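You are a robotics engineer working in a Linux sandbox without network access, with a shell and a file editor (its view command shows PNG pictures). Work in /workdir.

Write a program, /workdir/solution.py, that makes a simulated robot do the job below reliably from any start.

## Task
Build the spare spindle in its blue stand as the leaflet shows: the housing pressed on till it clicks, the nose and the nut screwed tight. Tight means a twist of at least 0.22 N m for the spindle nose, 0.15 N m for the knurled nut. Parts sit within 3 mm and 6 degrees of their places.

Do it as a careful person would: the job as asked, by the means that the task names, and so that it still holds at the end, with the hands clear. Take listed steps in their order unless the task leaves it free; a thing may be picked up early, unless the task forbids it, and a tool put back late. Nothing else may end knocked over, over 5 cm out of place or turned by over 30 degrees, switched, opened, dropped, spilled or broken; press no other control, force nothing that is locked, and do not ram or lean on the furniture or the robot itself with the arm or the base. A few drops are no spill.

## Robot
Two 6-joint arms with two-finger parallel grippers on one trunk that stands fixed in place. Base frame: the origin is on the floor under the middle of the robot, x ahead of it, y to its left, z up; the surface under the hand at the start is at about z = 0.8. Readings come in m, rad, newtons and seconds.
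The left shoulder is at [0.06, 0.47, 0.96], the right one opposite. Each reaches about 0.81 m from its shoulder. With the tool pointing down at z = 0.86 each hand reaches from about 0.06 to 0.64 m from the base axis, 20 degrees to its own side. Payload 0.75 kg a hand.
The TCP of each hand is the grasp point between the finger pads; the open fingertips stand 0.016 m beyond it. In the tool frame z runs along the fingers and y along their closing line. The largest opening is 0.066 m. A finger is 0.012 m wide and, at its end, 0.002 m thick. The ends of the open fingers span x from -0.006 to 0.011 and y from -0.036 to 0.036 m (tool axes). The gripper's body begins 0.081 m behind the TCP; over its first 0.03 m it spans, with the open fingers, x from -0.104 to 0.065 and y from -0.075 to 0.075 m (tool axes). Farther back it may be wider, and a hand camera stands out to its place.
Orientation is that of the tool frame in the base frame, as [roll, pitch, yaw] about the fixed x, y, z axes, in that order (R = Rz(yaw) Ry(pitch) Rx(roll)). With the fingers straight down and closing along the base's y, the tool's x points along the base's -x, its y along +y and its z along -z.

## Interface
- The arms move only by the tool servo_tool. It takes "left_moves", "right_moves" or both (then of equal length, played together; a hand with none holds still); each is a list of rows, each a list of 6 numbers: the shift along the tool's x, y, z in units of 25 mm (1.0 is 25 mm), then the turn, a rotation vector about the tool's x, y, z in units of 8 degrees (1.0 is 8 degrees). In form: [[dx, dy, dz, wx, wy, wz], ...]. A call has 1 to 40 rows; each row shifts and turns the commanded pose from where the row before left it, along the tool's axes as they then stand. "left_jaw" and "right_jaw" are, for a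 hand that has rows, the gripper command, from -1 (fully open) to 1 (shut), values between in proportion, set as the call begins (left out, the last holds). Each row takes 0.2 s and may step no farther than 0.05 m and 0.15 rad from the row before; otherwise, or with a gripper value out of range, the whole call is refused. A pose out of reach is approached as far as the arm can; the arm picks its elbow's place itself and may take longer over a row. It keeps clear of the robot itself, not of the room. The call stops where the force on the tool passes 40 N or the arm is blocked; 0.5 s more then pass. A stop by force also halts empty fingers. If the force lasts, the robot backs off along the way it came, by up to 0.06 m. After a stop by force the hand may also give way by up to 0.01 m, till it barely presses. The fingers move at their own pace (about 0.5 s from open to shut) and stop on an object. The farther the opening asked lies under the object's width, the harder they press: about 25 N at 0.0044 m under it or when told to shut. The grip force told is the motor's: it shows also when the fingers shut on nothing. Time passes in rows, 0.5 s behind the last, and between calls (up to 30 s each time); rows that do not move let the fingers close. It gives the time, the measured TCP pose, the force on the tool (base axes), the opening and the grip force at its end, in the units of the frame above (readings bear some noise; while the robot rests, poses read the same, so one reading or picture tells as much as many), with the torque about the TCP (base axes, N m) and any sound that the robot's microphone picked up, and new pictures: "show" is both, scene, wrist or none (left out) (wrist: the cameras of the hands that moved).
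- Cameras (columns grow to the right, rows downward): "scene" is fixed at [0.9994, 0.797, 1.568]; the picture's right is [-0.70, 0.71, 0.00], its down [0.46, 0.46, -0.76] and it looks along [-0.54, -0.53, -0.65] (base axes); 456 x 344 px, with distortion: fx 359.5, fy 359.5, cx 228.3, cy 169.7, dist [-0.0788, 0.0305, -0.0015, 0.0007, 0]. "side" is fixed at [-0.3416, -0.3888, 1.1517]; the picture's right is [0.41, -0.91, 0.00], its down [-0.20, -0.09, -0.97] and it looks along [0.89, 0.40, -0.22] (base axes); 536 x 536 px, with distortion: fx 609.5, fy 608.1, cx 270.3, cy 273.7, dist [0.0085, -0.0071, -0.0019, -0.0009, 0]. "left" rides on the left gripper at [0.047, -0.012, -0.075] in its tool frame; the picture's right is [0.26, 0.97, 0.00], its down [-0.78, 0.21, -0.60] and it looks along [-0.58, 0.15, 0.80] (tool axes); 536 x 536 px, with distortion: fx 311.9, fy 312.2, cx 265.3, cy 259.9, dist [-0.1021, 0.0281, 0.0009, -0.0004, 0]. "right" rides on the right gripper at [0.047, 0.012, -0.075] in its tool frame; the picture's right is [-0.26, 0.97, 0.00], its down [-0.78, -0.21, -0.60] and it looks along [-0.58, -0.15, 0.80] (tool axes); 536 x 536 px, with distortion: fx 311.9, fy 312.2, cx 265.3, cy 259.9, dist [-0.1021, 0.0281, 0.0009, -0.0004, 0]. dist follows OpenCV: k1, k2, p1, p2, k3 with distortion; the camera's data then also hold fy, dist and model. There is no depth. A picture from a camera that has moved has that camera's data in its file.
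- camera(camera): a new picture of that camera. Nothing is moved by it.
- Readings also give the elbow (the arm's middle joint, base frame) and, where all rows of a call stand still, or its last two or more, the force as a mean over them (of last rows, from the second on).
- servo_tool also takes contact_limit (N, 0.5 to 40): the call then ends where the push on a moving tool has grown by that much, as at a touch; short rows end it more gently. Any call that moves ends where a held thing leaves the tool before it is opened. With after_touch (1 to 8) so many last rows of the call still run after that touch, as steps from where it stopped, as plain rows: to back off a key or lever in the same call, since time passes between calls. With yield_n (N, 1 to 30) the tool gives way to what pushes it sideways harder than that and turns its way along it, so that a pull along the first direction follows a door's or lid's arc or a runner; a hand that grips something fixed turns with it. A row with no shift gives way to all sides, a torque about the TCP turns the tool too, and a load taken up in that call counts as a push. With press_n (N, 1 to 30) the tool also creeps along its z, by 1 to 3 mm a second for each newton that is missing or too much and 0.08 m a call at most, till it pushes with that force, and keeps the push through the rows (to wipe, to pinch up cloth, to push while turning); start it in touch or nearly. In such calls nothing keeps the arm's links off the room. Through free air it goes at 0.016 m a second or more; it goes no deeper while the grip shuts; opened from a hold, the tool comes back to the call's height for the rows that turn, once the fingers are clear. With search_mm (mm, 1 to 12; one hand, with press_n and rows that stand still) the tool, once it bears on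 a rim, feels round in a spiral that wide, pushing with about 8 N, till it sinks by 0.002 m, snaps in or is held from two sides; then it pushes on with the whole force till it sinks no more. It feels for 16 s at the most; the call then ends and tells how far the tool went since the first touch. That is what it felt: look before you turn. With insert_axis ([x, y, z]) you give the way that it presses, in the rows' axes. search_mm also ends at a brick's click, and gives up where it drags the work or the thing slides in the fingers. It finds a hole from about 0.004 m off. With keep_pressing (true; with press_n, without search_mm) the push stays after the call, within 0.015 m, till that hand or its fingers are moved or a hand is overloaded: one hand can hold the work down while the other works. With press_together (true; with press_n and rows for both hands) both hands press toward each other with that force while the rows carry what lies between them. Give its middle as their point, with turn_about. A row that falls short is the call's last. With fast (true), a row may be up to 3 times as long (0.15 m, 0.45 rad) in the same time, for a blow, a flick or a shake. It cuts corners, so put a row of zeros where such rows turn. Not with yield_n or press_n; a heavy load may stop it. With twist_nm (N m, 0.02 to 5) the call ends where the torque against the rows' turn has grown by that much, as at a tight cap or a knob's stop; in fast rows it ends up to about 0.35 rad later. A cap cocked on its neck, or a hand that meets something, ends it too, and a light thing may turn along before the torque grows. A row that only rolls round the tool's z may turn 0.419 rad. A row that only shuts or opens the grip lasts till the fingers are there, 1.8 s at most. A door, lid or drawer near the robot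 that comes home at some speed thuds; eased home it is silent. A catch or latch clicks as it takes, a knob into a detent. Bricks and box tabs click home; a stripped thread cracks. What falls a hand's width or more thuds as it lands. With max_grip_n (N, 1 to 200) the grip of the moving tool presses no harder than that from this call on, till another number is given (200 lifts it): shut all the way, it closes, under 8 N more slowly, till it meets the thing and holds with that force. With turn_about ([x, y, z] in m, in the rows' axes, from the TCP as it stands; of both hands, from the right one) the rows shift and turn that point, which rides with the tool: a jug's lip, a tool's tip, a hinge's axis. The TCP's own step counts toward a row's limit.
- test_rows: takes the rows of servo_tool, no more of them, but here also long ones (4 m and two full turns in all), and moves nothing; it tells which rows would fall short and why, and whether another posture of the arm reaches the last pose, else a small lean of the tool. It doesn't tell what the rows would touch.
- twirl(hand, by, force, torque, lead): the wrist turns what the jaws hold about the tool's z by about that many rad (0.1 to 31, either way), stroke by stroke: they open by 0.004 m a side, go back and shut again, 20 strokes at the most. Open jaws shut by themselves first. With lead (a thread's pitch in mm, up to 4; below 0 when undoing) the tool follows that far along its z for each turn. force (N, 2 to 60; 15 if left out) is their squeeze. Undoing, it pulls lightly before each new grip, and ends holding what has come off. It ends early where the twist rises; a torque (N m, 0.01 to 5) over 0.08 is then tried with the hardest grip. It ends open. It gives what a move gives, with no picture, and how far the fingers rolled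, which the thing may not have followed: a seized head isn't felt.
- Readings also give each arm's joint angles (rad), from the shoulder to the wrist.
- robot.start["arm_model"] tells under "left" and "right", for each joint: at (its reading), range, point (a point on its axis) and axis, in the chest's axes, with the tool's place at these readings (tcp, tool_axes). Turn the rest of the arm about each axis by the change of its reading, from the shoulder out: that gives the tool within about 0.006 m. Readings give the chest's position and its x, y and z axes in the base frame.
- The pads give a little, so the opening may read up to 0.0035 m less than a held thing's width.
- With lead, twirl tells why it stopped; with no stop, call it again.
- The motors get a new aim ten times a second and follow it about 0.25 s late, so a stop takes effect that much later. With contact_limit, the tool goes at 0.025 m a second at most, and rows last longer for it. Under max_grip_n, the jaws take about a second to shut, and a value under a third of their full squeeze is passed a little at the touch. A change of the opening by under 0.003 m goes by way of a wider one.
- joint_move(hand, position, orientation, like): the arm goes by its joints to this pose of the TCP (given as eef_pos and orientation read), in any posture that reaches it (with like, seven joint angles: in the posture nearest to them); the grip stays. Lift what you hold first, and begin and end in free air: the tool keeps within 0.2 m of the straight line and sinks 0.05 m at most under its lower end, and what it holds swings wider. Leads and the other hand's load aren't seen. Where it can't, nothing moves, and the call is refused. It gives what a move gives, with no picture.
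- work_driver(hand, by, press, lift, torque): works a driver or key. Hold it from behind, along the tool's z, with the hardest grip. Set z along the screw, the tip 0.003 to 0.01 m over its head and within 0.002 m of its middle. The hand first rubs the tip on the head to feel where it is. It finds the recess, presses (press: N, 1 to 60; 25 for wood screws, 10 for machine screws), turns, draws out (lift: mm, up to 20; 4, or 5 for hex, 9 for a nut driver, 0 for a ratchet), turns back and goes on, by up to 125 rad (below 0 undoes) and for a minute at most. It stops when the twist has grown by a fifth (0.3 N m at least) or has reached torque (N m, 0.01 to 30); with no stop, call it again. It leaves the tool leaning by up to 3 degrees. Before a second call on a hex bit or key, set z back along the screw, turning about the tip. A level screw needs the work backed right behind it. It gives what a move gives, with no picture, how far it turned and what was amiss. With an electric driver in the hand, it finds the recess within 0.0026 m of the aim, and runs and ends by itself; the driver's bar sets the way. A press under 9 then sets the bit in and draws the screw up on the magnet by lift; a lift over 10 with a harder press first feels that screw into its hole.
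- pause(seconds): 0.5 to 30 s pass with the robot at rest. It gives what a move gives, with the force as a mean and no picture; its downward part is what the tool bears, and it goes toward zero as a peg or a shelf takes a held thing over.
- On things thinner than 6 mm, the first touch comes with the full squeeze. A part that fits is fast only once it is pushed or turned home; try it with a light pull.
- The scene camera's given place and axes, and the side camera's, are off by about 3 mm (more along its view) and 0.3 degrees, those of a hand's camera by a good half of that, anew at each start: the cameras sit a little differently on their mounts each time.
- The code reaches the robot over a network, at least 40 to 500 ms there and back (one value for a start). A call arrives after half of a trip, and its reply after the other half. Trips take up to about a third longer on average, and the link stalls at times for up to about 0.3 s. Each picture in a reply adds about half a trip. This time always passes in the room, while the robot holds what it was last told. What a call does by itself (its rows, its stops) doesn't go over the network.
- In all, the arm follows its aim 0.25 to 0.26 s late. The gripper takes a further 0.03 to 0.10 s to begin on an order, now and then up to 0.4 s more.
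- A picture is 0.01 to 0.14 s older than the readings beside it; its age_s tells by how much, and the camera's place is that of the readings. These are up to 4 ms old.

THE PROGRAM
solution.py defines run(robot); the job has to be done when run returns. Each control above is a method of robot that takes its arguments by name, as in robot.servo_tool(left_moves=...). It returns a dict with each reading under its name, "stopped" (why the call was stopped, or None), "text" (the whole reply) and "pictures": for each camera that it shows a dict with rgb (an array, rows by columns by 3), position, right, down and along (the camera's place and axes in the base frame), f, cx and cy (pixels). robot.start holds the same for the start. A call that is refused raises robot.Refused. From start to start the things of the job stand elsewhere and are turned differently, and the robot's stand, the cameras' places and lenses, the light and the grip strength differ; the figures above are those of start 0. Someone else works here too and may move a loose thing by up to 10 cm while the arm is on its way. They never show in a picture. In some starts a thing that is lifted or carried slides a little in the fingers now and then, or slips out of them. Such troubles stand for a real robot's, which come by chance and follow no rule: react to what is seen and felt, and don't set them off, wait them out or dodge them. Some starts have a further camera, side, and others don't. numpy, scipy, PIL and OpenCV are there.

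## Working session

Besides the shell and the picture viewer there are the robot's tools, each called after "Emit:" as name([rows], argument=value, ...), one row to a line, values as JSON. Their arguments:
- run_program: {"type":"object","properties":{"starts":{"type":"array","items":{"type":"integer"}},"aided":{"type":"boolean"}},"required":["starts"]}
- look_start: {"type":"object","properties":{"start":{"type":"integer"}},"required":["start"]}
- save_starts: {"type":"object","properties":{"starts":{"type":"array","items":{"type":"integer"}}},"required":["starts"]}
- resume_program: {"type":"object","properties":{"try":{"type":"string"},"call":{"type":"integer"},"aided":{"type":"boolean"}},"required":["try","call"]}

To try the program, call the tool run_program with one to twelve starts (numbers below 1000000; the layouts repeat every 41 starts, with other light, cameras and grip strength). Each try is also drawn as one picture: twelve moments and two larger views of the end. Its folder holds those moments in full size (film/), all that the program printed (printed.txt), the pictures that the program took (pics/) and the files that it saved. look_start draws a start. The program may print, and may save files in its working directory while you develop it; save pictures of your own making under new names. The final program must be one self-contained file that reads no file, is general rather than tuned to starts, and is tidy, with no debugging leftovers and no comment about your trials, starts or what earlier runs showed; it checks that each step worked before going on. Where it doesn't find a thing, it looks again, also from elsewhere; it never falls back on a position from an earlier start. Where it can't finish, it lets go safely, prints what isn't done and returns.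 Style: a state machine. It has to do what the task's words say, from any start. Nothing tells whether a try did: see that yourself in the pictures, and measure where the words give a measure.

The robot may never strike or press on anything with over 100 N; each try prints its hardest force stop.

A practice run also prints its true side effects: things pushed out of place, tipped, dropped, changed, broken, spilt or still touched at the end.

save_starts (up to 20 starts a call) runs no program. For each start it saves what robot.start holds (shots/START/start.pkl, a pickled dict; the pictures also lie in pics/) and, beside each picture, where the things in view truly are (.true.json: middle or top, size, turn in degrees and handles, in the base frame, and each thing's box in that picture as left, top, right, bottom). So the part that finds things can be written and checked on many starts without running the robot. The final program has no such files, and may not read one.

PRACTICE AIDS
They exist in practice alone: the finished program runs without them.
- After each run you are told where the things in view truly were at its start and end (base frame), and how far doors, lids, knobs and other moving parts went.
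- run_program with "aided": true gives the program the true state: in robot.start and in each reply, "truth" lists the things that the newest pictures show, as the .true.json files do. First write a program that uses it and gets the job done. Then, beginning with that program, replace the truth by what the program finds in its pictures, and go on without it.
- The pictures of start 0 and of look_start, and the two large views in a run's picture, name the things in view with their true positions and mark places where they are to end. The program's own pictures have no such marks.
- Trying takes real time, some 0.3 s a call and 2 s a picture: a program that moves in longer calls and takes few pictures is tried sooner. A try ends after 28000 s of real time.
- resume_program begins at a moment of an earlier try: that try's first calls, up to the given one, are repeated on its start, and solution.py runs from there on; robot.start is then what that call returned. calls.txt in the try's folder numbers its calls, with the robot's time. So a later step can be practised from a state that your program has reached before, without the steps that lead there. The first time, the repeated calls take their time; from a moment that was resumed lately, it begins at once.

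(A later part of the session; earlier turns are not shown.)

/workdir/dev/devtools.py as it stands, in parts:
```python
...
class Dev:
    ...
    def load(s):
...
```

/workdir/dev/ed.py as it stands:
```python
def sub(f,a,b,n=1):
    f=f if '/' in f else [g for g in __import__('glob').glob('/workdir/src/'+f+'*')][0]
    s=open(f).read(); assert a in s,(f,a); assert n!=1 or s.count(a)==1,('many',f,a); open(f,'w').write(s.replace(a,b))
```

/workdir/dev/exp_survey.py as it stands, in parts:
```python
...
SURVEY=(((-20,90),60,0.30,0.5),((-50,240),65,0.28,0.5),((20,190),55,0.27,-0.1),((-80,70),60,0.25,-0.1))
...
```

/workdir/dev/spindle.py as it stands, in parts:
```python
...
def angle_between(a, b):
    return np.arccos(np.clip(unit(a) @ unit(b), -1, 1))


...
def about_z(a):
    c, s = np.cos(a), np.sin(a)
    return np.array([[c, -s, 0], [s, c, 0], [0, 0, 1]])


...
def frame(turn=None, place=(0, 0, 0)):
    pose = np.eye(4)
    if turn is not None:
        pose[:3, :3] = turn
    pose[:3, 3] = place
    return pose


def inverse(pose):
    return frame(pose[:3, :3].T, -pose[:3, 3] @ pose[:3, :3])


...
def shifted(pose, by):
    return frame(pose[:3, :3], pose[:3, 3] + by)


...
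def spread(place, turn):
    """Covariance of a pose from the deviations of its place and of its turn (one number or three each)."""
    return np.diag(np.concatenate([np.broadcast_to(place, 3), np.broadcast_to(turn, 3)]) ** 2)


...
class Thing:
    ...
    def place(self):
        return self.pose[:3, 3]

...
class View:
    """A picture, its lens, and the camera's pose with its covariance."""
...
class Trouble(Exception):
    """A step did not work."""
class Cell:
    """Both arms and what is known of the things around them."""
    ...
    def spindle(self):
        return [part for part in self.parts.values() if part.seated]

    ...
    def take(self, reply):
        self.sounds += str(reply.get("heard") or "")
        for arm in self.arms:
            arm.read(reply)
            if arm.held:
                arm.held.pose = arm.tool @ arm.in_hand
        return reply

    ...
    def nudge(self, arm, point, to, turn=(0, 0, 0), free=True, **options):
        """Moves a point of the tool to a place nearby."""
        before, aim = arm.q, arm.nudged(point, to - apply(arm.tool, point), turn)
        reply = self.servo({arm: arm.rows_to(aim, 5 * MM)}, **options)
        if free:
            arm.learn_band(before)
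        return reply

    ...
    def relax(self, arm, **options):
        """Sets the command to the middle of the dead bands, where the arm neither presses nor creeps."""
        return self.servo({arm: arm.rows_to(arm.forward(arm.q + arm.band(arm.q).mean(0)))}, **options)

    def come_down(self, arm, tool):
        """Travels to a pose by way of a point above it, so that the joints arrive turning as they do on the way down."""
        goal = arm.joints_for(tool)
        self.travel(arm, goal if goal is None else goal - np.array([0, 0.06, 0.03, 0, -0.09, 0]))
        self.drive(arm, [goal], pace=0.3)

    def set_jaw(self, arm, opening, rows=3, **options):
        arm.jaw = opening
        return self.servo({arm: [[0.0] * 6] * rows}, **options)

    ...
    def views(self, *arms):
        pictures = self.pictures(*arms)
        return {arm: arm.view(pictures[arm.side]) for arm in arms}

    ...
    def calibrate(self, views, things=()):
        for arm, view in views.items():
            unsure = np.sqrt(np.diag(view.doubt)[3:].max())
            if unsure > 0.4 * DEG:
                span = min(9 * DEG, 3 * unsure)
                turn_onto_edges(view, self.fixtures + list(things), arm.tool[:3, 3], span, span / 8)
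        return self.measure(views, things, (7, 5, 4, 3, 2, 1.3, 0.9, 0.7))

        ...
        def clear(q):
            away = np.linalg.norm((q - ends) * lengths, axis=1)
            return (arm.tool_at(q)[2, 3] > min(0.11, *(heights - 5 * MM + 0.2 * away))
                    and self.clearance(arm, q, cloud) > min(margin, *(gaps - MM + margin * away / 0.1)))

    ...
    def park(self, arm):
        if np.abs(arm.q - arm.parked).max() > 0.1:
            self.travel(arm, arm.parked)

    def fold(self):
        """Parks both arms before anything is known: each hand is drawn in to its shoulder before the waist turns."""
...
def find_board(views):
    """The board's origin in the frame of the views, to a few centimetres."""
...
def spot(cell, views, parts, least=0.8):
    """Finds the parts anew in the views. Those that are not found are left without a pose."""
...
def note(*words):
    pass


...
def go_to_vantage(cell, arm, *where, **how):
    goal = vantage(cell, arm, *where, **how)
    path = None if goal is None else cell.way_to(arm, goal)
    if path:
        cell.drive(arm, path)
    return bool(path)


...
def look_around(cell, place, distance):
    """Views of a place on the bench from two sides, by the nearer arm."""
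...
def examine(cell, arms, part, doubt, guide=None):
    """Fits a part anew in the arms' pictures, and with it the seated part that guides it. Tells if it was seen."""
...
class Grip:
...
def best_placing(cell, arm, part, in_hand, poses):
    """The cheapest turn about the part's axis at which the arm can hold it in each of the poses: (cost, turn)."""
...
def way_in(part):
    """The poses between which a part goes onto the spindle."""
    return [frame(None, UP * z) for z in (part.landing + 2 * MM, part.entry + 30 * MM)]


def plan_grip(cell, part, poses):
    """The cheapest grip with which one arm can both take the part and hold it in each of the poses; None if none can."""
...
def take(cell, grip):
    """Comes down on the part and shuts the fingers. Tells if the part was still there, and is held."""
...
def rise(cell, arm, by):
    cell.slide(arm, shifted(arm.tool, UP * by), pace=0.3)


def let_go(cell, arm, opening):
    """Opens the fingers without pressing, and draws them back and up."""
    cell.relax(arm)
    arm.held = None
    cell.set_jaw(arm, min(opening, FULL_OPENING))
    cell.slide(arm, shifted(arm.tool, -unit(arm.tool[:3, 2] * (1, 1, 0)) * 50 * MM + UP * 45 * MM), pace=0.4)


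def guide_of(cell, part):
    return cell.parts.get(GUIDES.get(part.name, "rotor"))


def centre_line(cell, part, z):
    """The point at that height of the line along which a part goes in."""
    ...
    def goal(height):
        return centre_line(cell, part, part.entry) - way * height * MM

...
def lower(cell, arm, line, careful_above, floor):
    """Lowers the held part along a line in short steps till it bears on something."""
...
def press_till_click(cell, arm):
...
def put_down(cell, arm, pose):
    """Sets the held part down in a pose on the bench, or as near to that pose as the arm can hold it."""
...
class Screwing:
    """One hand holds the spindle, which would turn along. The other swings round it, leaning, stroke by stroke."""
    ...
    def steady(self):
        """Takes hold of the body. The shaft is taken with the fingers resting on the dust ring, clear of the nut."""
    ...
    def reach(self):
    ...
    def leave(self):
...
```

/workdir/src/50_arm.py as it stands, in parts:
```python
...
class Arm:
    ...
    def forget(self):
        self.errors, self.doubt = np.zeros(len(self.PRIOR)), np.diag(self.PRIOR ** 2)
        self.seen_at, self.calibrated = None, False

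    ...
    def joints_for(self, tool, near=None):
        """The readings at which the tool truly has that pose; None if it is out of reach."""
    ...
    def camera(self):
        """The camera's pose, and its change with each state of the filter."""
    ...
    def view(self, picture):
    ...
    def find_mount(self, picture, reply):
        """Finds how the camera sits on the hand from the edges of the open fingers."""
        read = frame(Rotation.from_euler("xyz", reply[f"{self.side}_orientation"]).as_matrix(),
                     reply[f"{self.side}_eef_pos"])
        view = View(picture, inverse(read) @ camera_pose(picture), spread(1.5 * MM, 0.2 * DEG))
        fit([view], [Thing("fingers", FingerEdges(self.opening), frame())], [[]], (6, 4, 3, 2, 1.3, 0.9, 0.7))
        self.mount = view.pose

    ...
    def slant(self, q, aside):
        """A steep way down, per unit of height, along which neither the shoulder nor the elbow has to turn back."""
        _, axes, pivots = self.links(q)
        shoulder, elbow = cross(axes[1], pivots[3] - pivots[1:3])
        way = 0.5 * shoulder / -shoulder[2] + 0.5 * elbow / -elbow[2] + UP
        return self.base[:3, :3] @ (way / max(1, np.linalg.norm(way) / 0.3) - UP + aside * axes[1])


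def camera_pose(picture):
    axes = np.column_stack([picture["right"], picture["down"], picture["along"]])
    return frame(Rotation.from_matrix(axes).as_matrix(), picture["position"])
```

```bash
cd /workdir/dev; ls -t | head -40; cat devtools.py logw.py exp_all.py exp_survey.py mock.py ed.py
```

```text
spindle.py
t45.py
t44.py
t43.py
t42.py
t41.py
t40.py
t39.py
t37.py
t37b.py
t38.py
t36.py
t35.py
__pycache__
exp_survey.py
t34.py
exp_screw.py
t33.py
t32.py
t31.py
t30.py
t29.py
t28.py
t27.py
ba2.py
zoom.py
exp_all.py
devtools.py
mock.py
t26.py
t25.py
t24.py
t23.py
ed.py
t22.py
logw.py
t21.py
t16.py
t20.py
t19.py
import sys; sys.path.insert(0,'/workdir/dev')
import os
os.environ.setdefault('OMP_NUM_THREADS','1')
import spindle; from spindle import *
from logw import Log, load
from mont import mont
import pickle, time, copy
np.set_printoptions(precision=2,suppress=True,linewidth=170)
cv2.setNumThreads(1)
COL=[(0,0,255),(0,255,0),(255,0,255),(0,255,255),(255,255,0)]
def draw(v,things,hiders=(),scale=1,box=None,gamma=0.7,spacing=4):
    im=cv2.resize(((v.rgb[...,::-1]/255.)**gamma*255).astype(np.uint8),None,fx=scale,fy=scale,interpolation=cv2.INTER_CUBIC)
    for k,t in enumerate(things):
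        P=v.outline(t,hiders,spacing)[0]
        if len(P):
            for u in (v.project(apply(t.pose,P))+0.5)*scale-0.5: cv2.circle(im,(int(u[0]*16),int(u[1]*16)),11,COL[k%5],-1,cv2.LINE_AA,4)
    if box is not None:
        x0,y0,x1,y1=[int(b*scale) for b in box]; P=400*scale; im=cv2.copyMakeBorder(im,P,P,P,P,0)[y0+P:y1+P,x0+P:x1+P]
    return im
def crop(v,things,hiders,centre,half=90,scale=3,**kw):
    u=np.clip(v.project(centre),0,535); return draw(v,things,hiders,scale,(int(u[0])-half,int(u[1])-half,int(u[0])+half,int(u[1])+half),**kw)
def truth_pose(t,part,S):
    """upright guess from a truth entry"""
    return frame(None,np.array(t['centre'])-S-part.shape.middle)
def tilt(p): return np.degrees(angle_between(p[:3,2],UP))
class Dev:
    """logging, pictures and checkpoints for practice runs"""
    def __init__(s,robot):
        s.robot=Log(robot); s.f=open('notes.txt','w'); s.k=0; s.name=os.path.basename(os.getcwd()); s.start=int(s.name.split('start')[1].split('_')[0]); s.cell=None; s.n0=0
        spindle.note=s.note; os.makedirs('my',exist_ok=True); s.t0=time.time(); s.S=None; s.fits=open('fits.pkl','wb')
    def p(s,*a): print(f'[{s.robot.n+s.n0}]',*a,file=s.f,flush=True)
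    def note(s,what,*a):
        c=s.cell
        if a and isinstance(a[0],dict):
            views,part,support=a[:3]; s.k+=1; ims=[]; things=[t for v,t in support if v is list(views.values())[0]]
            for arm,v in views.items():
                ims.append(crop(v,things[::-1],c.hiders(arm),part.middle,134,2)); 
            cv2.imwrite(f'my/{s.k:03d}_{what}.jpg',np.hstack(ims))
            pickle.dump(dict(n=s.robot.n,k=s.k,what=what,part=part.name,views={a_.side:(v.pose,np.packbits(v.mask),a_.tool,a_.opening) for a_,v in views.items()},things={t.name:t.pose for t in c.known_parts()}),s.fits); s.fits.flush()
            s.p(f'#{s.k}',what,part.name,part.place*1e3,'tilt',(part.axis[:2]*57.3).round(1),' '.join(f'{t.name.split()[-1]}:{n}/{w:.2f}' for (v,t),(n,w) in support.items() if n and (isinstance(t,Part) or t.name=='stand')),*a[3:])
        elif a and isinstance(a[0],Arm):
            arm=a[0]; x=''
            if arm.held: G=arm.in_hand; x=f'grip pt {(apply(G,UP*arm.held.grip)-PINCH)*1e3} lean {np.degrees(np.arctan2(-G[0,2],-G[2,2])):.1f} side {np.degrees(G[1,2]):.1f}'
            s.p(what,arm.side,f'open {arm.opening*1e3:.1f}','pinch',apply(arm.tool,PINCH)*1e3,'F',arm.force,x,*[y for y in a[1:] if not isinstance(y,Thing)])
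        else: s.p(what,*a)
    def save(s,label,extra=None):
        c=s.cell; r=s.robot.pause(seconds=0.5); c.take(r); c.robot=None; os.makedirs('/workdir/ckpt',exist_ok=True)
        pickle.dump((c,label,extra,s.robot.n+s.n0,s.S),open(f"/workdir/ckpt/{s.start}_{r['time_s']:.1f}.pkl",'wb')); c.robot=s.robot
        s.p('CHECKPOINT',label,'call',s.robot.n+s.n0,'time',r['time_s'],'real',round(time.time()-s.t0),'cpu',round(time.process_time()))
    def load(s):
        t=s.robot.start['time_s']
        if t<0.5: return None
        import glob
        for f in sorted(glob.glob(f'/workdir/ckpt/{s.start}_*.pkl'),key=lambda f:abs(float(f.split('_')[-1][:-4])-t))[:6]:
            c,label,extra,s.n0,s.S=pickle.load(open(f,'rb'))
            if max(np.abs(Arm(a.side,s.robot.start).q-a.q).max() for a in c.arms)<0.012: break
        else: raise SystemExit('no checkpoint fits')
        print('resuming',f,t,label); c.robot=s.robot; s.cell=c; c.furniture=furniture(); c.fixtures=fixtures(); c.dice=np.random.default_rng(0)
        for a in c.arms:
            if not hasattr(a,'edges'): a.edges=np.array([a.sag-SLACK,a.sag+SLACK])
        for n,p in c.parts.items():
            q=Part(n); q.pose=p.pose; p.__dict__.update({k:v for k,v in q.__dict__.items() if k in('shape','grip','entry','seat','width')})
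        return label,extra
    def truth(s,names,cams=('scene',)):
        T={}
        for cam in cams: T.update({t['name']:t for t in s.robot.camera(camera=cam).get('truth',[])})
        for n in names:
            if n in T: s.p('TRUTH',n,(np.array(T[n]['centre'])-s.S-s.cell.parts[n].shape.middle)*1e3,'tilt',T[n]['tilt'],'yaw',T[n]['yaw'],(np.array(T[n]['foot_top_z'])-0.81)*1e3)
        return T
def start_truth(start):
    import json,glob
    T={}
    for k in range(start%41,41,41):
        for f in glob.glob(f'/workdir/shots/{k}/pics/*.true.json'): T.update({t['name']:t for t in json.load(open(f))['things']})
    return T
def aided_setup(d):
    robot=d.robot; c=d.cell=Cell(robot); T=start_truth(d.start); d.S=np.r_[T['spindle build stand']['centre'][:2],0.81]
    for a in c.arms: a.base=frame(None,-d.S)
    for n,p in c.parts.items():
        if n in T: p.pose=truth_pose(T[n],p,d.S)
        else: d.p('no truth for',n)
    pics=c.servo({a:[[0.]*6] for a in c.arms},show='wrist')
    for a in c.arms: a.find_mount(pics['pictures'][a.side],pics)
    c.follow({a:[a.parked] for a in c.arms})
    for a in c.arms:
        for focus,slope,dist,dh in (((0,0.06*a.sign,0),55,0.30,0),((0,0,0.02),40,0.2,0.4),((0,0.17*a.sign,0),50,0.25,-0.3)):
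            f=np.array(focus); c.travel(a,vantage(c,a,f,slope*DEG,dist,heading=a.heading(f)+dh*a.sign)); v=c.views(a); sup=c.calibrate(v)
            d.note('calib',v,Thing('stand',c.fixtures[3].shape,frame()),sup,(twist_between(v[a].expected,v[a].pose)*1e3).round(1))
        c.park(a)
    return c
"""Development wrapper: logs every call and reply."""
import pickle, cv2, numpy as np, time, os
class Log:
    def __init__(s, robot, path='log.pkl'):
        s._r=robot; s.Refused=robot.Refused; s.start=robot.start; s.n=0; s._f=open(path,'wb'); s.tag=''
        s._put('start',{},robot.start,0)
    def _put(s,name,kw,r,dt):
        q=dict(r)
        if 'pictures' in q and q['pictures']:
            q['pictures']={c:{**p,'rgb':cv2.imencode('.png',np.ascontiguousarray(p['rgb']))[1]} for c,p in q['pictures'].items()}
        pickle.dump(dict(n=s.n,name=name,kw=kw,r=q,dt=dt,tag=s.tag),s._f); s._f.flush()
    def __getattr__(s,name):
        f=getattr(s._r,name)
        def g(**kw):
            t=time.time(); s.n+=1
            try: r=f(**kw)
            except s.Refused as e:
                s._put(name,kw,{'refused':str(e)},time.time()-t); raise
            s._put(name,kw,r,time.time()-t); s.last=r; return r
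        return g
def load(path,decode=True):
    out=[]
    with open(path,'rb') as f:
        while True:
            try: e=pickle.load(f)
            except EOFError: break
            if decode:
                for p in (e['r'].get('pictures') or {}).values(): p['rgb']=cv2.imdecode(p['rgb'],1)
            if out and e['name']=='camera': e['r']={**{k:x for k,x in out[-1]['r'].items() if k!='pictures'},**e['r']}
            out.append(e)
    return out
import sys; sys.path.insert(0,'/workdir/dev')
from devtools import *
GUIDE={'small bearing':'rear cover','rotor':'small bearing','motor housing':'rotor','cooling fan':'rotor','large bearing':'rotor','spindle nose':'rotor','dust ring':'rotor','brass collet':'rotor','long trimming burr':'brass collet','knurled nut':'rotor'}
LEAN={'motor housing':45,'cooling fan':40,'large bearing':40,'spindle nose':45,'dust ring':40,'brass collet':40,'long trimming burr':45,'knurled nut':45}
def band(arm):
    lo,hi=arm.band(arm.q); return ((2*arm.lag()-lo-hi)/(hi-lo)).round(1)
def snd(r):
    t=r['text']; return [l for l in t.split('\n') if any(w in l for w in('sound','hear','click','stopped','thud','crack'))]
def look(d,arms,things,what,sd=(1.5,2)):
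    c=d.cell; v=c.views(*arms)
    for t in things: t.doubt=spread(sd[0]*MM,sd[1]*DEG)
    sup=c.measure(v,things)
    for t in things: t.doubt=None
    d.note(what,v,things[0],sup,*[f'| {t.name} {t.place*1e3} {t.axis[:2]*57.3}' for t in things[1:]])
def axis_at(c,part,z):
    g=c.parts.get(GUIDE.get(part.name))
    if g is None: return UP*z
    if g.name=='rotor': return g.place+g.axis*(z-g.place[2])/g.axis[2]
    m=g.middle; return np.r_[m[:2],z]
def fetch(d,part):
    c=d.cell; opts=[]
    for a in c.arms:
        for lean in np.arange(25,66,5)*DEG:
            cost,heading=best_grip(c,a,part,lean)
            if cost<np.inf:
                G=inverse(gripping(part,heading,lean))@part.pose
                opts.append((cost+best_placing(c,a,part,G,[frame(None,UP*z) for z in (part.seat,part.entry+30*MM)])[0]+((lean/DEG-40)/25)**2,heading,lean,a))
    cost,heading,lean,arm=min(opts,key=lambda o:o[0]); d.p(part.name,arm.side,round(cost,2),'lean',round(lean/DEG))
    for a in sorted(c.arms,key=lambda a:np.linalg.norm(a.tool[:2,3]))[::-1]:
        if a is not arm: c.park(a)
    pick(c,arm,part,heading,lean)
    if part.name in('rotor',): c.slide(arm,shifted(arm.tool,UP*0.02),pace=0.3)
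    d.truth([part.name],[arm.side]); return arm
def hover(d,arm,part):
    c=d.cell; seat=frame(None,UP*part.seat); hov=frame(None,UP*(part.entry+30*MM))
    cost,turn=best_placing(c,arm,part,arm.in_hand,[seat,hov])
    tool=lambda z:frame(about_z(turn),axis_at(c,part,z))@inverse(arm.in_hand)
    way=arm.slant(arm.joints_for(tool(part.entry)),0.35)
    c.come_down(arm,shifted(tool(part.entry),-way*26*MM))
    o=c.other(arm); c.travel(o,vantage(c,o,UP*(part.entry+0.005),25*DEG,0.18))
    th=[part]+([c.parts[GUIDE[part.name]]] if part.name in GUIDE else [])
    d.p('placing',round(cost,2),'way',way,'q',arm.q)
    look(d,[arm,o],th,'align'); d.note('hand',arm)
    goal=lambda h:axis_at(c,part,part.entry)-way*h*MM
    def rep(h): d.p('glide',h,(part.place-goal(h))*1e3,part.axis[:2]*57.3,'lag',band(arm))
    c.nudge(arm,arm.in_hand[:3,3],goal(14),cross(part.axis,UP)); rep(14)
    c.nudge(arm,arm.in_hand[:3,3],goal(7.5)); rep(7.5)
    look(d,[arm,o],th,'align2',(0.7,1)); d.note('hand',arm); rep(7.5)
    for h in (3.5,1.5,0.3):
        c.nudge(arm,arm.in_hand[:3,3],goal(h)); rep(h)
def sink(d,arm,part,stop=None,need=3):
    c=d.cell; owed=0; ref=arm.force[2]; slow=0
    for i in range(45):
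        z=part.place[2]; step=2*MM if z>part.entry-4*MM or slow else np.clip((z-part.seat)/1.5,2*MM,10*MM)
        miss=axis_at(c,part,z-step)-part.place; gain=0.5*(z>part.seat+2*MM)*(not slow); q0=arm.q
        c.nudge(arm,arm.in_hand[:3,3],part.place+miss*(gain,gain,1),free=False); went=z-part.place[2]
        if went>0.5*step: slow=0; owed=0; arm.learn_band(q0)
        else: slow+=1; owed+=step-went
        d.p('sink',(part.place-axis_at(c,part,part.place[2]))[:2]*1e3,round(part.place[2]*1e3,1),part.axis[:2]*57.3,'owed',round(owed*1e3,1),'F',arm.force,'lag',band(arm),*snd(d.robot.last))
        if (slow>=need and arm.force[2]-ref>2.5) or slow>6 or (stop and part.place[2]<stop): break
    return owed
def release(d,arm,part,owed):
    c=d.cell; o=c.other(arm); look(d,[arm,o],[part],'down'); d.note('hand',arm)
    c.ease(arm,UP*owed)
    arm.held=None; r=c.set_jaw(arm,wide_opening(part)); d.p(snd(r))
    t=arm.tool; back=-unit(t[:3,2]*(1,1,0)); c.slide(arm,shifted(t,back*50*MM+UP*45*MM),pace=0.4)
    look(d,[arm,o],[part]+[c.parts['rotor']]*int(part.name!='rotor' and c.parts['rotor'].place[1]<0.1),'left',(1.5,3))
    d.truth([part.name]+['rotor']*(part.name!='rotor'),[arm.side])
def go(robot,last):
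    d=Dev(robot); st=d.load()
    c=d.cell if st else aided_setup(d)
    if not st: d.save('setup')
    names=list(PROFILES); first=names.index(st[0])+1 if st and st[0] in names else 0
    if st and st[0]=='screwing':
        a=c.arms[1]; c.set_jaw(a,0.066); t=a.tool; back=-unit(t[:3,2]*(1,1,0)); c.slide(a,shifted(t,back*60*MM+UP*45*MM),pace=0.4)
        c.parts['spindle nose'].pose=frame(None,UP*0.109); first=names.index('dust ring')
    holding=st and st[0].startswith('holding')
    if holding: first=names.index(st[0][8:])
    for n in names[first:names.index(last)+1]:
        part=c.parts[n]; 
        if holding: arm=[a for a in c.arms if a.held][0]; holding=False
        else: arm=fetch(d,part); d.save('holding '+n,arm.side)
        hover(d,arm,part); owed=sink(d,arm,part)
        if n in('spindle nose','knurled nut'): d.save('on '+n,owed); look(d,[arm,c.other(arm)],[part],'on'); d.truth([n],[arm.side]); break
        release(d,arm,part,owed); d.save(n)
    return d
import sys; sys.path.insert(0,'/workdir/dev')
from devtools import *
def dump(v,**kw): return dict(rgb=cv2.imencode('.png',np.ascontiguousarray(v.rgb))[1],focal=v.focal,centre=v.centre,dist=v.distortion,pose=v.pose,doubt=v.doubt,mask=np.packbits(v.mask),agreement=v.agreement,**kw)
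def undump(e):
    v=View(dict(rgb=cv2.imdecode(e['rgb'],1),f=e['focal'][0],fy=e['focal'][1],cx=e['centre'][0],cy=e['centre'][1],dist=e['dist']),e['pose'],e['doubt'],np.unpackbits(e['mask']).reshape(536,536)); v.agreement=e['agreement']; v.info={k:x for k,x in e.items() if k not in('rgb','mask')}; return v
SURVEY=(((-20,90),60,0.30,0.5),((-50,240),65,0.28,0.5),((20,190),55,0.27,-0.1),((-80,70),60,0.25,-0.1))
def run(robot):
    d=Dev(robot); c=d.cell=Cell(d.robot); T=start_truth(d.start); d.S=np.r_[T['spindle build stand']['centre'][:2],0.81]; out=[]
    for a in c.arms: a.find_mount(robot.start['pictures'][a.side],robot.start)
    o,sc=find_board([a.view(robot.start['pictures'][a.side]) for a in c.arms]); d.p('board',(o-d.S)*1e3,sc)
    for a in c.arms: a.base=frame(None,-o); a.seen_at=None
    c.parts['rotor'].pose=frame(None,(0.08,0.225,0.002)); c.parts['long trimming burr'].pose=frame(None,(0.09,-0.22,0))
    c.follow({a:[a.parked] for a in c.arms})
    for a in c.arms:
        for (x,y),slope,dist,turn in SURVEY:
            f=np.array([x,y*a.sign,0])*MM; q=vantage(c,a,f,slope*DEG,dist,aside=14*DEG,heading=a.heading(f)+turn*a.sign)
            if q is None: d.p('no vantage',x,y); continue
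            c.travel(a,q); v=c.views(a); sup=c.calibrate(v); v=v[a]
            d.p(a.side,x,y,round(v.agreement,2),[(t.name,n,round(w,2)) for (_,t),(n,w) in sup.items() if n],(twist_between(v.expected,v.pose)*1e3).round(0),d.robot.last['time_s']); out.append(dump(v,kind='survey',side=a.side))
        for n,t in T.items():
            if n in c.parts and n not in('rotor','long trimming burr'):
                f=np.array(t['centre'])-d.S
                if (t['tilt']>5 or n in('brass collet','small bearing')) and (f[1]+d.S[1])*a.sign>=0:
                    for slope,turn in ((55,0),(50,0.8)):
                        q=vantage(c,a,f,slope*DEG,0.19,aside=16*DEG,heading=a.heading(f)+turn*a.sign)
                        if q is None: d.p('no vantage',n); continue
                        try: c.travel(a,q)
                        except Trouble as e: d.p(e); continue
                        v=c.views(a); c.calibrate(v); v=v[a]; d.p(n,round(v.agreement,2),(twist_between(v.expected,v.pose)*1e3).round(0)); out.append(dump(v,kind=n,side=a.side))
        c.park(a)
    pickle.dump(out,open('views.pkl','wb'))
"""kinematic stand-in for the robot, to catch crashes before a real run"""
from devtools import *
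import tempfile
class Refused(Exception): pass
class Mock:
    Refused=Refused
    def __init__(s,start):
        s.start=pickle.load(open(f'/workdir/shots/{start}/start.pkl','rb')); s.arms={h:Arm(h,s.start) for h in('left','right')}; s.t=0
        for a in s.arms.values(): a.aim=a.forward(a.q)
        s.mount={h:inverse(a.aim)@camera_pose(s.start['pictures'][h]) for h,a in s.arms.items()}
    def reply(s,cams=()):
        r=dict(stopped=None,text='',time_s=s.t,pictures={})
        for h,a in s.arms.items():
            T=a.forward(a.q); j=np.zeros(7); j[[0,1,3,4,5,6]]=a.q*np.array([-a.sign,1,1,-a.sign,1,-a.sign])
            r.update({h+'_eef_pos':T[:3,3],h+'_orientation':Rotation.from_matrix(T[:3,:3]).as_euler('xyz'),h+'_joint angles':j,h+'_gripper_width':a.jaw,h+'_force':np.zeros(3),h+'_torque':np.zeros(3),h+'_grip_force':0})
            if h in cams:
                C=T@s.mount[h]; r['pictures'][h]={**s.start['pictures'][h],'position':C[:3,3],'right':C[:3,0],'down':C[:3,1],'along':C[:3,2]}
                if s.t>1.5: r['pictures'][h]['rgb']=np.zeros((536,536,3),np.uint8)
        return r
    def servo_tool(s,show=None,**kw):
        for h,a in s.arms.items():
            rows=kw.get(h+'_moves',[]); assert len(rows)<=40
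            for r in rows:
                assert np.linalg.norm(r[:3])<=2 and np.linalg.norm(r[3:])*8*DEG<=0.15,r
                a.aim=a.aim@frame(rotation(np.array(r[3:])*8*DEG),np.array(r[:3])*0.025); a.cmd=a.nearest(a.aim,getattr(a,'cmd',a.q)); lo,hi=a.band(a.q); a.q=np.clip(a.q,a.cmd-hi,a.cmd-lo)
            if h+'_jaw' in kw: a.jaw=(1-kw[h+'_jaw'])/2*0.066
        s.t+=0.7+0.2*max(len(kw.get(h+'_moves',[])) for h in s.arms)
        return s.reply([h for h in s.arms if h+'_moves' in kw] if show else ())
    def pause(s,seconds): s.t+=seconds; return s.reply()
    def camera(s,camera): return {}
if __name__=='__main__':
    import runpy
    d=f'/tmp/mock_start{sys.argv[1]}'; os.makedirs(d,exist_ok=True); os.chdir(d); Dev.save=lambda *a:None
    runpy.run_path('/workdir/solution.py')['run'](Mock(int(sys.argv[1])))
def sub(f,a,b,n=1):
    f=f if '/' in f else [g for g in __import__('glob').glob('/workdir/src/'+f+'*')][0]
    s=open(f).read(); assert a in s,(f,a); assert n!=1 or s.count(a)==1,('many',f,a); open(f,'w').write(s.replace(a,b))
```

```bash
cd /workdir; cat > src/90_job.py <<'EOF'
# ---------------------------------------------------------------- the job

State = enum.Enum("State", "WAKE LOCATE SURVEY SEARCH INSPECT PLAN GRIP LIFT ALIGN INSERT RELEASE CHECK SCREW "
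                           "SET_DOWN RECOVER FINISH GIVE_UP DONE")
# How often a state may be entered for one part.
VISITS = collections.defaultdict(lambda: 12, {State.LOCATE: 3, State.SURVEY: 6, State.SCREW: 4, State.SET_DOWN: 4})


class Job:
    """The state machine. Each state has a method of its name, which does the step, checks it and names the next state."""

    def __init__(self, robot):
        self.cell = Cell(robot)
        self.to_do = list(self.cell.parts.values())
        self.visits = collections.Counter()
        self.overviews, self.views, self.eyes = [], [], []
        self.chosen = self.last_seen = None
        self.tight = False

    @property
    def part(self):
        return self.to_do[0]

    @property
    def arm(self):
        return self.chosen.arm

    def step(self, state):
        self.visits[state] += 1
        note("state", state.name)
        if self.visits[state] > VISITS[state]:
            return State.DONE if state is State.GIVE_UP else State.GIVE_UP
        if self.to_do and self.part.pose is not None:
            self.last_seen = self.part.middle
        try:
            return getattr(self, state.name.lower())()
        except (Trouble, self.cell.robot.Refused) as trouble:
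            print(f"{state.name}: {trouble}")
            return state if state is State.GIVE_UP else State.RECOVER

    def wake(self):
        start = self.cell.robot.start
        for arm in self.cell.arms:
            arm.find_mount(start["pictures"][arm.side], start)
            self.overviews.append(arm.view(start["pictures"][arm.side]))
        self.cell.fold()
        return State.LOCATE

    def locate(self):
        """Finds the board roughly: first in the hands' pictures, and if that led nowhere in those of the fixed camera."""
        if self.visits[State.LOCATE] > 1:
            picture = self.cell.robot.camera(camera="scene")["pictures"]["scene"]
            self.overviews = [View(picture, camera_pose(picture))] + self.overviews * (self.visits[State.LOCATE] > 2)
        origin = find_board(self.overviews)
        for arm in self.cell.arms:
            arm.base = frame(None, -origin)
            arm.forget()
        for part in self.to_do:
            part.pose = part.holders[0] if part.holders else None
        return State.SURVEY

    def survey(self):
        """Looks over the whole bench for the loose parts, and again from other places while some are missing."""
        cell, rounds = self.cell, self.visits[State.SURVEY]
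        self.views += sweep(cell, stray=rounds > 1)
        if not all(arm.calibrated for arm in cell.arms):
            return State.SURVEY if self.views else State.LOCATE
        spot(cell, self.views, self.to_do)
        missing = [part for part in self.to_do if part.pose is None]
        if missing and rounds % 2:
            return State.SURVEY
        self.views = []
        return State.CHECK if self.part in missing and self.chosen else State.PLAN

    def search(self):
        """Looks for a part that is not where it was."""
        spot(self.cell, look_around(self.cell, self.last_seen * (1, 1, 0), 0.27), [self.part], 1.0)
        return State.SURVEY if self.part.pose is None else State.PLAN

    def inspect(self):
        """Takes a close look at a part whose stance is not sure."""
        spot(self.cell, look_around(self.cell, self.part.middle, 0.19), [self.part], 1.0)
        self.part.sure = self.part.pose is not None
        return State.PLAN if self.part.sure else State.SEARCH

    def plan(self):
        part = self.part
        if part.pose is None:
            return State.SURVEY
        if not part.sure:
            return State.INSPECT
        self.chosen = plan_grip(self.cell, part, way_in(part))
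        if self.chosen is None:
            part.sure = False
            raise Trouble(f"there is no way to grip the {part.name}")
        return State.GRIP

    def grip(self):
        cell, part = self.cell, self.part
        cell.park(cell.other(self.arm))
        self.eyes = [self.arm]
        if not take(cell, self.chosen):
            part.pose = None
            raise Trouble(f"the {part.name} is not where it was")
        return State.INSERT if on_spindle(part) and self.visits[State.INSERT] < 3 else State.LIFT

    def lift(self):
        cell, part = self.cell, self.part
        if on_spindle(part):
            draw_off(cell, self.arm)
        else:
            rise(cell, self.arm, 45 * MM + 20 * MM * bool(part.holders))
        examine(cell, [self.arm], part, spread(1.5 * MM, 3 * DEG))
        return State.ALIGN

    def align(self):
        """Brings the part over its seat, under the eye of the other hand."""
        cell, arm, part = self.cell, self.arm, self.part
        turn = best_placing(cell, arm, part, arm.in_hand, way_in(part))[1]
        if turn is None or self.visits[State.ALIGN] % 5 == 0:
            return State.SET_DOWN
        tool = frame(about_z(turn), centre_line(cell, part, part.entry)) @ inverse(arm.in_hand)
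        way = arm.slant(arm.joints_for(tool), 0.35)
        cell.park(cell.other(arm))
        cell.come_down(arm, shifted(tool, -way * 26 * MM))
        self.watch(part.entry + 5 * MM)
        if not examine(cell, self.eyes, part, spread(1.5 * MM, 2 * DEG), guide_of(cell, part)):
            return State.ALIGN
        if astray(cell, part, way, 8 * MM, 5 * DEG):
            return State.ALIGN
        return State.INSERT if glide_in(cell, arm, self.eyes, way) else State.LIFT

    def watch(self, height):
        other = self.cell.other(self.arm)
        self.eyes = [self.arm] + [other] * go_to_vantage(self.cell, other, UP * height, 25 * DEG, 0.18)

    def insert(self):
        cell, arm, part = self.cell, self.arm, self.part
        cell.sounds = ""
        for press in (6, 10, 16, None):
            lower(cell, arm)
            seen = examine(cell, self.eyes, part, spread(1.5 * MM, 2 * DEG))
            if part.place[2] < part.landing + 3.5 * MM and (part.name != "motor housing" or press_till_click(cell, arm)):
                return State.RELEASE
            if press is None or seen and astray(cell, part, -UP, 4 * MM, 6 * DEG):
                return State.LIFT
            feel_in(cell, arm, press)

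    def release(self):
        let_go(self.cell, self.arm, self.part.width + 16 * MM)
        return State.CHECK

    def check(self):
        """Makes sure that the part sits where it should."""
        cell, part = self.cell, self.part
        height = part.seat if self.tight else part.landing
        if part.pose is None or self.visits[State.CHECK] > 2:
            self.eyes = [arm for arm in cell.arms if go_to_vantage(cell, arm, UP * height + part.shape.middle, 30 * DEG, 0.2)]
        if not find_on_spindle(cell, self.eyes, part, height):
            return State.SEARCH
        if part.place[2] > height + 2.5 * MM or astray(cell, part, -UP, 3 * MM, 5 * DEG):
            part.sure = True
            return State.SCREW if self.tight else State.PLAN
        part.pose, part.seated = frame(None, np.append(part.place[:2], height)), True
        if part.name in THREADS and not self.tight:
            return State.SCREW
        print(f"The {part.name} is in place.")
        self.to_do.pop(0)
        self.visits.clear()
        self.chosen, self.tight = None, False
        return State.PLAN if self.to_do else State.FINISH

    def screw(self):
        screwing = Screwing(self.cell, self.part)
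        try:
            screwing.steady()
            screwing.reach()
            twist = screwing.turn()
        finally:
            screwing.leave()
        print(f"The {self.part.name} took a twist of {twist:.2f} N m.")
        self.tight, self.eyes = twist > screwing.twist, self.cell.arms
        return State.CHECK if self.tight else State.SCREW

    def set_down(self):
        """Puts the part back on the bench, to take it anew."""
        self.cell.park(self.cell.other(self.arm))
        put_down(self.cell, self.arm)
        self.part.sure = False
        return State.PLAN

    def recover(self):
        """Gets the hands clear after a mishap, and goes on from what is known of the part."""
        cell = self.cell
        for arm in cell.arms:
            cell.relax(arm)
            if not arm.held and (arm.jaw == 0 or arm.tool[2, 3] < 0.1):
                cell.set_jaw(arm, min(max(arm.jaw, arm.opening + 12 * MM), FULL_OPENING), max_grip_n=200)
                rise(cell, arm, 50 * MM)
        if any(arm.held for arm in cell.arms):
            return State.LIFT
        if not self.to_do:
            return State.FINISH
        if not all(arm.calibrated for arm in cell.arms):
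            return State.LOCATE
        if self.part.seated:
            return State.SCREW
        if self.part.pose is None and self.last_seen is not None:
            self.last_seen = cell.lost_at if cell.lost_at is not None else self.last_seen
            cell.lost_at = None
            return State.CHECK if np.hypot(*self.last_seen[:2]) < 40 * MM else State.SEARCH
        return State.PLAN

    def finish(self):
        for arm in self.cell.arms:
            self.cell.park(arm)
        return State.DONE

    def give_up(self):
        for arm in self.cell.arms:
            if arm.held:
                put_down(self.cell, arm)
            self.cell.park(arm)
        return State.DONE


def run(robot):
    job, state = Job(robot), State.WAKE
    while state is not State.DONE:
        state = job.step(state)
    print("Not done: " + ", ".join(part.name for part in job.to_do) + "." if job.to_do else "The spindle is built.")
EOF
cat > /tmp/e.py <<'EOF'
import sys; sys.path.insert(0,'/workdir/dev')
from ed import sub
sub('10','import functools\n','import collections\nimport enum\nimport functools\n')
sub('68','def survey(cell, stray=0.0):','def sweep(cell, stray):')
sub('68','''def note(*words):
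    pass


''','')
sub('10','''# ---------------------------------------------------------------- geometry
''','''def note(*words):
    pass


# ---------------------------------------------------------------- geometry
''')
sub('68','''        note("sight", {arm: view}, None, cell.calibrate({arm: view}))
''','''        cell.calibrate({arm: view})
''')
sub('68','''        note("afresh", {arm: view}, None, support)
''','')
sub('68','''        note("examine", views, part, support, guide.place * 1e3 if guide else "")
''','')
sub('80','''        views = self.cell.views(arm)
        note("screw", views, self.part, self.cell.calibrate(views, self.cell.spindle()[3:]))
''','''        self.cell.calibrate(self.cell.views(arm), self.cell.spindle()[3:])
''')
sub('60','''                arm.in_hand = inverse(arm.tool) @ arm.held.pose
        return support''','''                arm.in_hand = inverse(arm.tool) @ arm.held.pose
        note("measure", views, things, support)
        return support''')
sub('60','''        self.sounds = ""

''','''        self.sounds, self.lost_at = "", None

''')
sub('60','''                part.pose = None
                raise''','''                self.lost_at, part.pose = part.middle, None
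                raise''')
sub('70','''def lower(cell, arm, line, careful_above, floor):
    """Lowers the held part along a line in short steps till it bears on something."""
    part, free_force, stalled = arm.held, arm.force[2], 0
''','''def lower(cell, arm):
    """Lowers the held part along its line in short steps till it bears on something."""
    part, free_force, stalled = arm.held, arm.force[2], 0
    line, floor = functools.partial(centre_line, cell, part), part.landing
''')
sub('70','z > careful_above or','z > part.entry - 4 * MM or')
sub('70','''def glide_in(''','''def on_spindle(part):
    return np.hypot(*part.place[:2]) < 15 * MM and part.place[2] < part.entry + 12 * MM


def astray(cell, part, way, by, tilt):
    """Tells if the part tilts, or is off the way that leads to the mouth of its seat."""
    miss = part.place - centre_line(cell, part, part.entry)
    return np.linalg.norm(miss + way * miss[2]) > by or angle_between(part.axis, UP) > tilt


def glide_in(''')
sub('70','''        if seen and np.linalg.norm(part.place - goal(7.5)) < 3 * MM and angle_between(part.axis, UP) < 2.5 * DEG:''',
'''        if seen and not astray(cell, part, way, 3 * MM, 2.5 * DEG):''')
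sub('70','''def feel_in(''','''def draw_off(cell, arm):
    part = arm.held
    for _ in range(20):
        if part.place[2] < part.entry + 20 * MM:
            cell.nudge(arm, arm.in_hand[:3, 3], centre_line(cell, part, part.place[2] + 12 * MM), free=False)


def feel_in(''')
EOF
python /tmp/e.py; grep -n "def put_down" -A22 src/70*; cat dev/t22.py dev/t42.py dev/t45.py; python - <<'EOF'
import json,glob
d=json.load(open(glob.glob('/workdir/shots/1/pics/*scene.true.json')[0])); print(d.keys()); 
for t in d['things'][:30]: print({k:v for k,v in t.items() if k!='box'})
EOF
```

```text
194:def put_down(cell, arm, pose):
195-    """Sets the held part down in a pose on the bench, or as near to that pose as the arm can hold it."""
196-    part = arm.held
197-    turn = best_placing(cell, arm, part, arm.in_hand, [pose, shifted(pose, UP * 0.06)])[1]
198-    if turn is None:
199-        raise Trouble(f"the {part.name} cannot be set down")
200-    depth = 30 * MM * bool(part.holders)
201-    cell.come_down(arm, shifted(pose, UP * (depth + 20 * MM)) @ frame(about_z(turn)) @ inverse(arm.in_hand))
202-    examine(cell, [arm], part, spread(1.5 * MM, 3 * DEG))
203-    for height in (10 * MM, 4 * MM):
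204-        cell.nudge(arm, arm.in_hand[:3, 3], pose[:3, 3] + UP * (depth + height))
205-    for _ in range(4 + 4 * bool(depth)):
206-        cell.nudge(arm, arm.in_hand[:3, 3], pose[:3, 3] + UP * max(part.place[2] - pose[2, 3] - 5 * MM, 0), free=False)
207-    let_go(cell, arm, part.width + 12 * MM)
from devtools import *
class R: pass
def offline(s):
    r=R(); r.start=pickle.load(open(f'/workdir/shots/{s}/start.pkl','rb')); c=Cell(r); T=start_truth(s); S=np.r_[T['spindle build stand']['centre'][:2],0.81]
    for a in c.arms: a.base=frame(None,-S); a.q=a.parked.copy(); a.find_mount(r.start['pictures'][a.side],r.start)
    for n,p in c.parts.items():
        if n in T: p.pose=truth_pose(T[n],p,S)
    return c
if __name__=='__main__':
    c=offline(0); a=c.arms[1]; f=np.array((0,-0.06,0)); q=vantage(c,a,f,55*DEG,0.3); print(q,a.tool_at(q)[:3,3])
    for t in np.linspace(0,1,8):
        qq=a.parked+(q-a.parked)*t; sp=a.spheres(qq)
        print(round(c.clearance(a,qq,c.cloud(a))*1e3),[round((h.distance(sp[:,:3])-sp[:,3]).min()*1e3) for h in c.furniture])
import sys; sys.path.insert(0,'/workdir/dev')
from exp_survey import *
import glob
class R: pass
def one(s,kinds=('survey',)):
    d=f'/workdir/runs/039_start{s}'; r=R(); r.start=pickle.load(open(f'/workdir/shots/{s%41}/start.pkl','rb')); c=Cell(r); T=start_truth(s); S=np.r_[T['spindle build stand']['centre'][:2],0.81]
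    V=[v for v in map(undump,pickle.load(open(d+'/views.pkl','rb'))) if v.info['kind'] in kinds and v.agreement>0.55]
    c.parts['rotor'].pose=frame(None,(0.08,0.225,0.002)); c.parts['long trimming burr'].pose=frame(None,(0.09,-0.22,0))
    F=[]; spindle.note=lambda w,f:F.extend(f); t=time.process_time()
    P=[p for p in c.parts.values() if p.pose is None]; spot(c,V,P); out=[f'{s} views {len(V)} {time.process_time()-t:.0f}s']
    for p in P:
        m=np.array(T[p.name]['centre'])-S
        wrong=max([sc for sc,po,q in F if q is p and po is not None and np.linalg.norm(apply(po,p.shape.middle)-m)>0.012]+[0])
        if p.pose is None: out.append(f'{p.name[-4:]}:NONE'); continue
        e=np.linalg.norm(p.middle-m)*1e3; dt=tilt(p.pose)-T[p.name]['tilt']
        out.append(f"{p.name[:2]+p.name[-3:]}:{p.score:.1f}/{wrong:.1f}"+(f" !{e:.0f}mm,{tilt(p.pose):.0f}v{T[p.name]['tilt']}" if e>2.5 or abs(dt)>4 else ''))
    return ' '.join(out)
if __name__=='__main__':
    from multiprocessing import Pool
    for l in Pool(2).imap(one,[int(a) for a in sys.argv[1:]] or (45,51,54,58,59,61,65,69,72,75,76,79)): print(l,flush=True)
import sys; sys.path.insert(0,'/workdir/dev')
from devtools import *
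st=load('/workdir/runs/039_start58/log.pkl')[0]['r']; p=st['pictures']['scene']; v=View(p,camera_pose(p))
im=cv2.resize(v.rgb[...,::-1],None,fx=2.5,fy=2.5,interpolation=cv2.INTER_CUBIC)
for x,y in ((-0.16,-0.47),(-0.3,0),(-0.34,-0.39),(0.06,-0.47),(-0.2,-0.2)):
    for z in np.arange(0.83,1.3,0.02):
        u=v.project(np.array([x,y,z]))*2.5; cv2.circle(im,(int(u[0]),int(u[1])),2,(0,0,255),-1)
    cv2.putText(im,f'{x},{y}',(int(u[0]),int(u[1])+20),0,0.5,(0,255,0),1)
cv2.imwrite('v/a.png',im); print([k for k in load('/workdir/runs/022_start7/log.pkl',False)[176]['r'] if 'left' not in k and 'right' not in k])
dict_keys(['time_s', 'things'])
{'name': 'rear cover', 'centre': [0.294, -0.126, 0.823], 'size': [0.052, 0.052, 0.026], 'yaw': 50.0, 'tilt': 0, 'foot_top_z': [0.81, 0.836]}
{'name': 'small bearing', 'centre': [0.42, 0.235, 0.816], 'size': [0.026, 0.026, 0.012], 'yaw': 82.0, 'tilt': 0, 'foot_top_z': [0.81, 0.822]}
{'name': 'rotor', 'centre': [0.475, 0.215, 0.89], 'size': [0.029, 0.029, 0.156], 'yaw': -90.0, 'tilt': 0, 'foot_top_z': [0.812, 0.968]}
{'name': 'cooling fan', 'centre': [0.31, 0.171, 0.815], 'size': [0.038, 0.038, 0.01], 'yaw': 92.0, 'tilt': 0, 'foot_top_z': [0.81, 0.82]}
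{'name': 'large bearing', 'centre': [0.282, 0.015, 0.816], 'size': [0.032, 0.032, 0.013], 'yaw': 177.0, 'tilt': 0, 'foot_top_z': [0.81, 0.823]}
{'name': 'dust ring', 'centre': [0.285, -0.266, 0.814], 'size': [0.028, 0.027, 0.009], 'yaw': -29.0, 'tilt': 0, 'foot_top_z': [0.81, 0.819]}
{'name': 'brass collet', 'centre': [0.357, -0.306, 0.806], 'size': [0.012, 0.012, 0.018], 'yaw': -49.0, 'tilt': 90, 'foot_top_z': [0.798, 0.814]}
{'name': 'long trimming burr', 'centre': [0.485, -0.23, 0.835], 'size': [0.008, 0.008, 0.05], 'yaw': -90.0, 'tilt': 0, 'foot_top_z': [0.81, 0.86]}
{'name': 'motor housing', 'centre': [0.425, 0.156, 0.847], 'size': [0.052, 0.052, 0.075], 'yaw': 11.0, 'tilt': 0, 'foot_top_z': [0.81, 0.885]}
{'name': 'spindle nose', 'centre': [0.397, -0.149, 0.828], 'size': [0.055, 0.055, 0.036], 'yaw': -118.0, 'tilt': 0, 'foot_top_z': [0.81, 0.846]}
{'name': 'knurled nut', 'centre': [0.392, 0.077, 0.821], 'size': [0.025, 0.024, 0.022], 'yaw': 30.0, 'tilt': 0, 'foot_top_z': [0.81, 0.832]}
{'name': 'spindle build stand', 'centre': [0.395, -0.01, 0.826], 'size': [0.11, 0.11, 0.033], 'yaw': -90.0, 'tilt': 0, 'foot_top_z': [0.81, 0.843]}
{'name': 'spindle kit board', 'centre': [0.4, -0.01, 0.82], 'size': [0.56, 0.26, 0.04], 'yaw': -90.0, 'tilt': 0, 'foot_top_z': [0.8, 0.84]}
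{'name': 'spindle leaflet', 'centre': [0.4, 0.532, 0.933], 'size': [0.42, 0.193, 0.265], 'yaw': -90.0, 'tilt': 0, 'foot_top_z': [0.8, 1.065]}
{'name': 'toggle clamp lever', 'centre': [0.629, -0.097, 0.917], 'handles': [[0.603, -0.097, 0.918]], 'moves': 'turns', 'axis': [0.0, 1.0, 0.0], 'pivot': [0.68, -0.097, 0.9], 'now': -0.0, 'shut_open': [0.0, 62.0]}
{'name': 'black router burr', 'centre': [0.69, 0.181, 0.85], 'size': [0.008, 0.008, 0.05], 'yaw': 0.0, 'tilt': 90, 'foot_top_z': [0.846, 0.854]}
```

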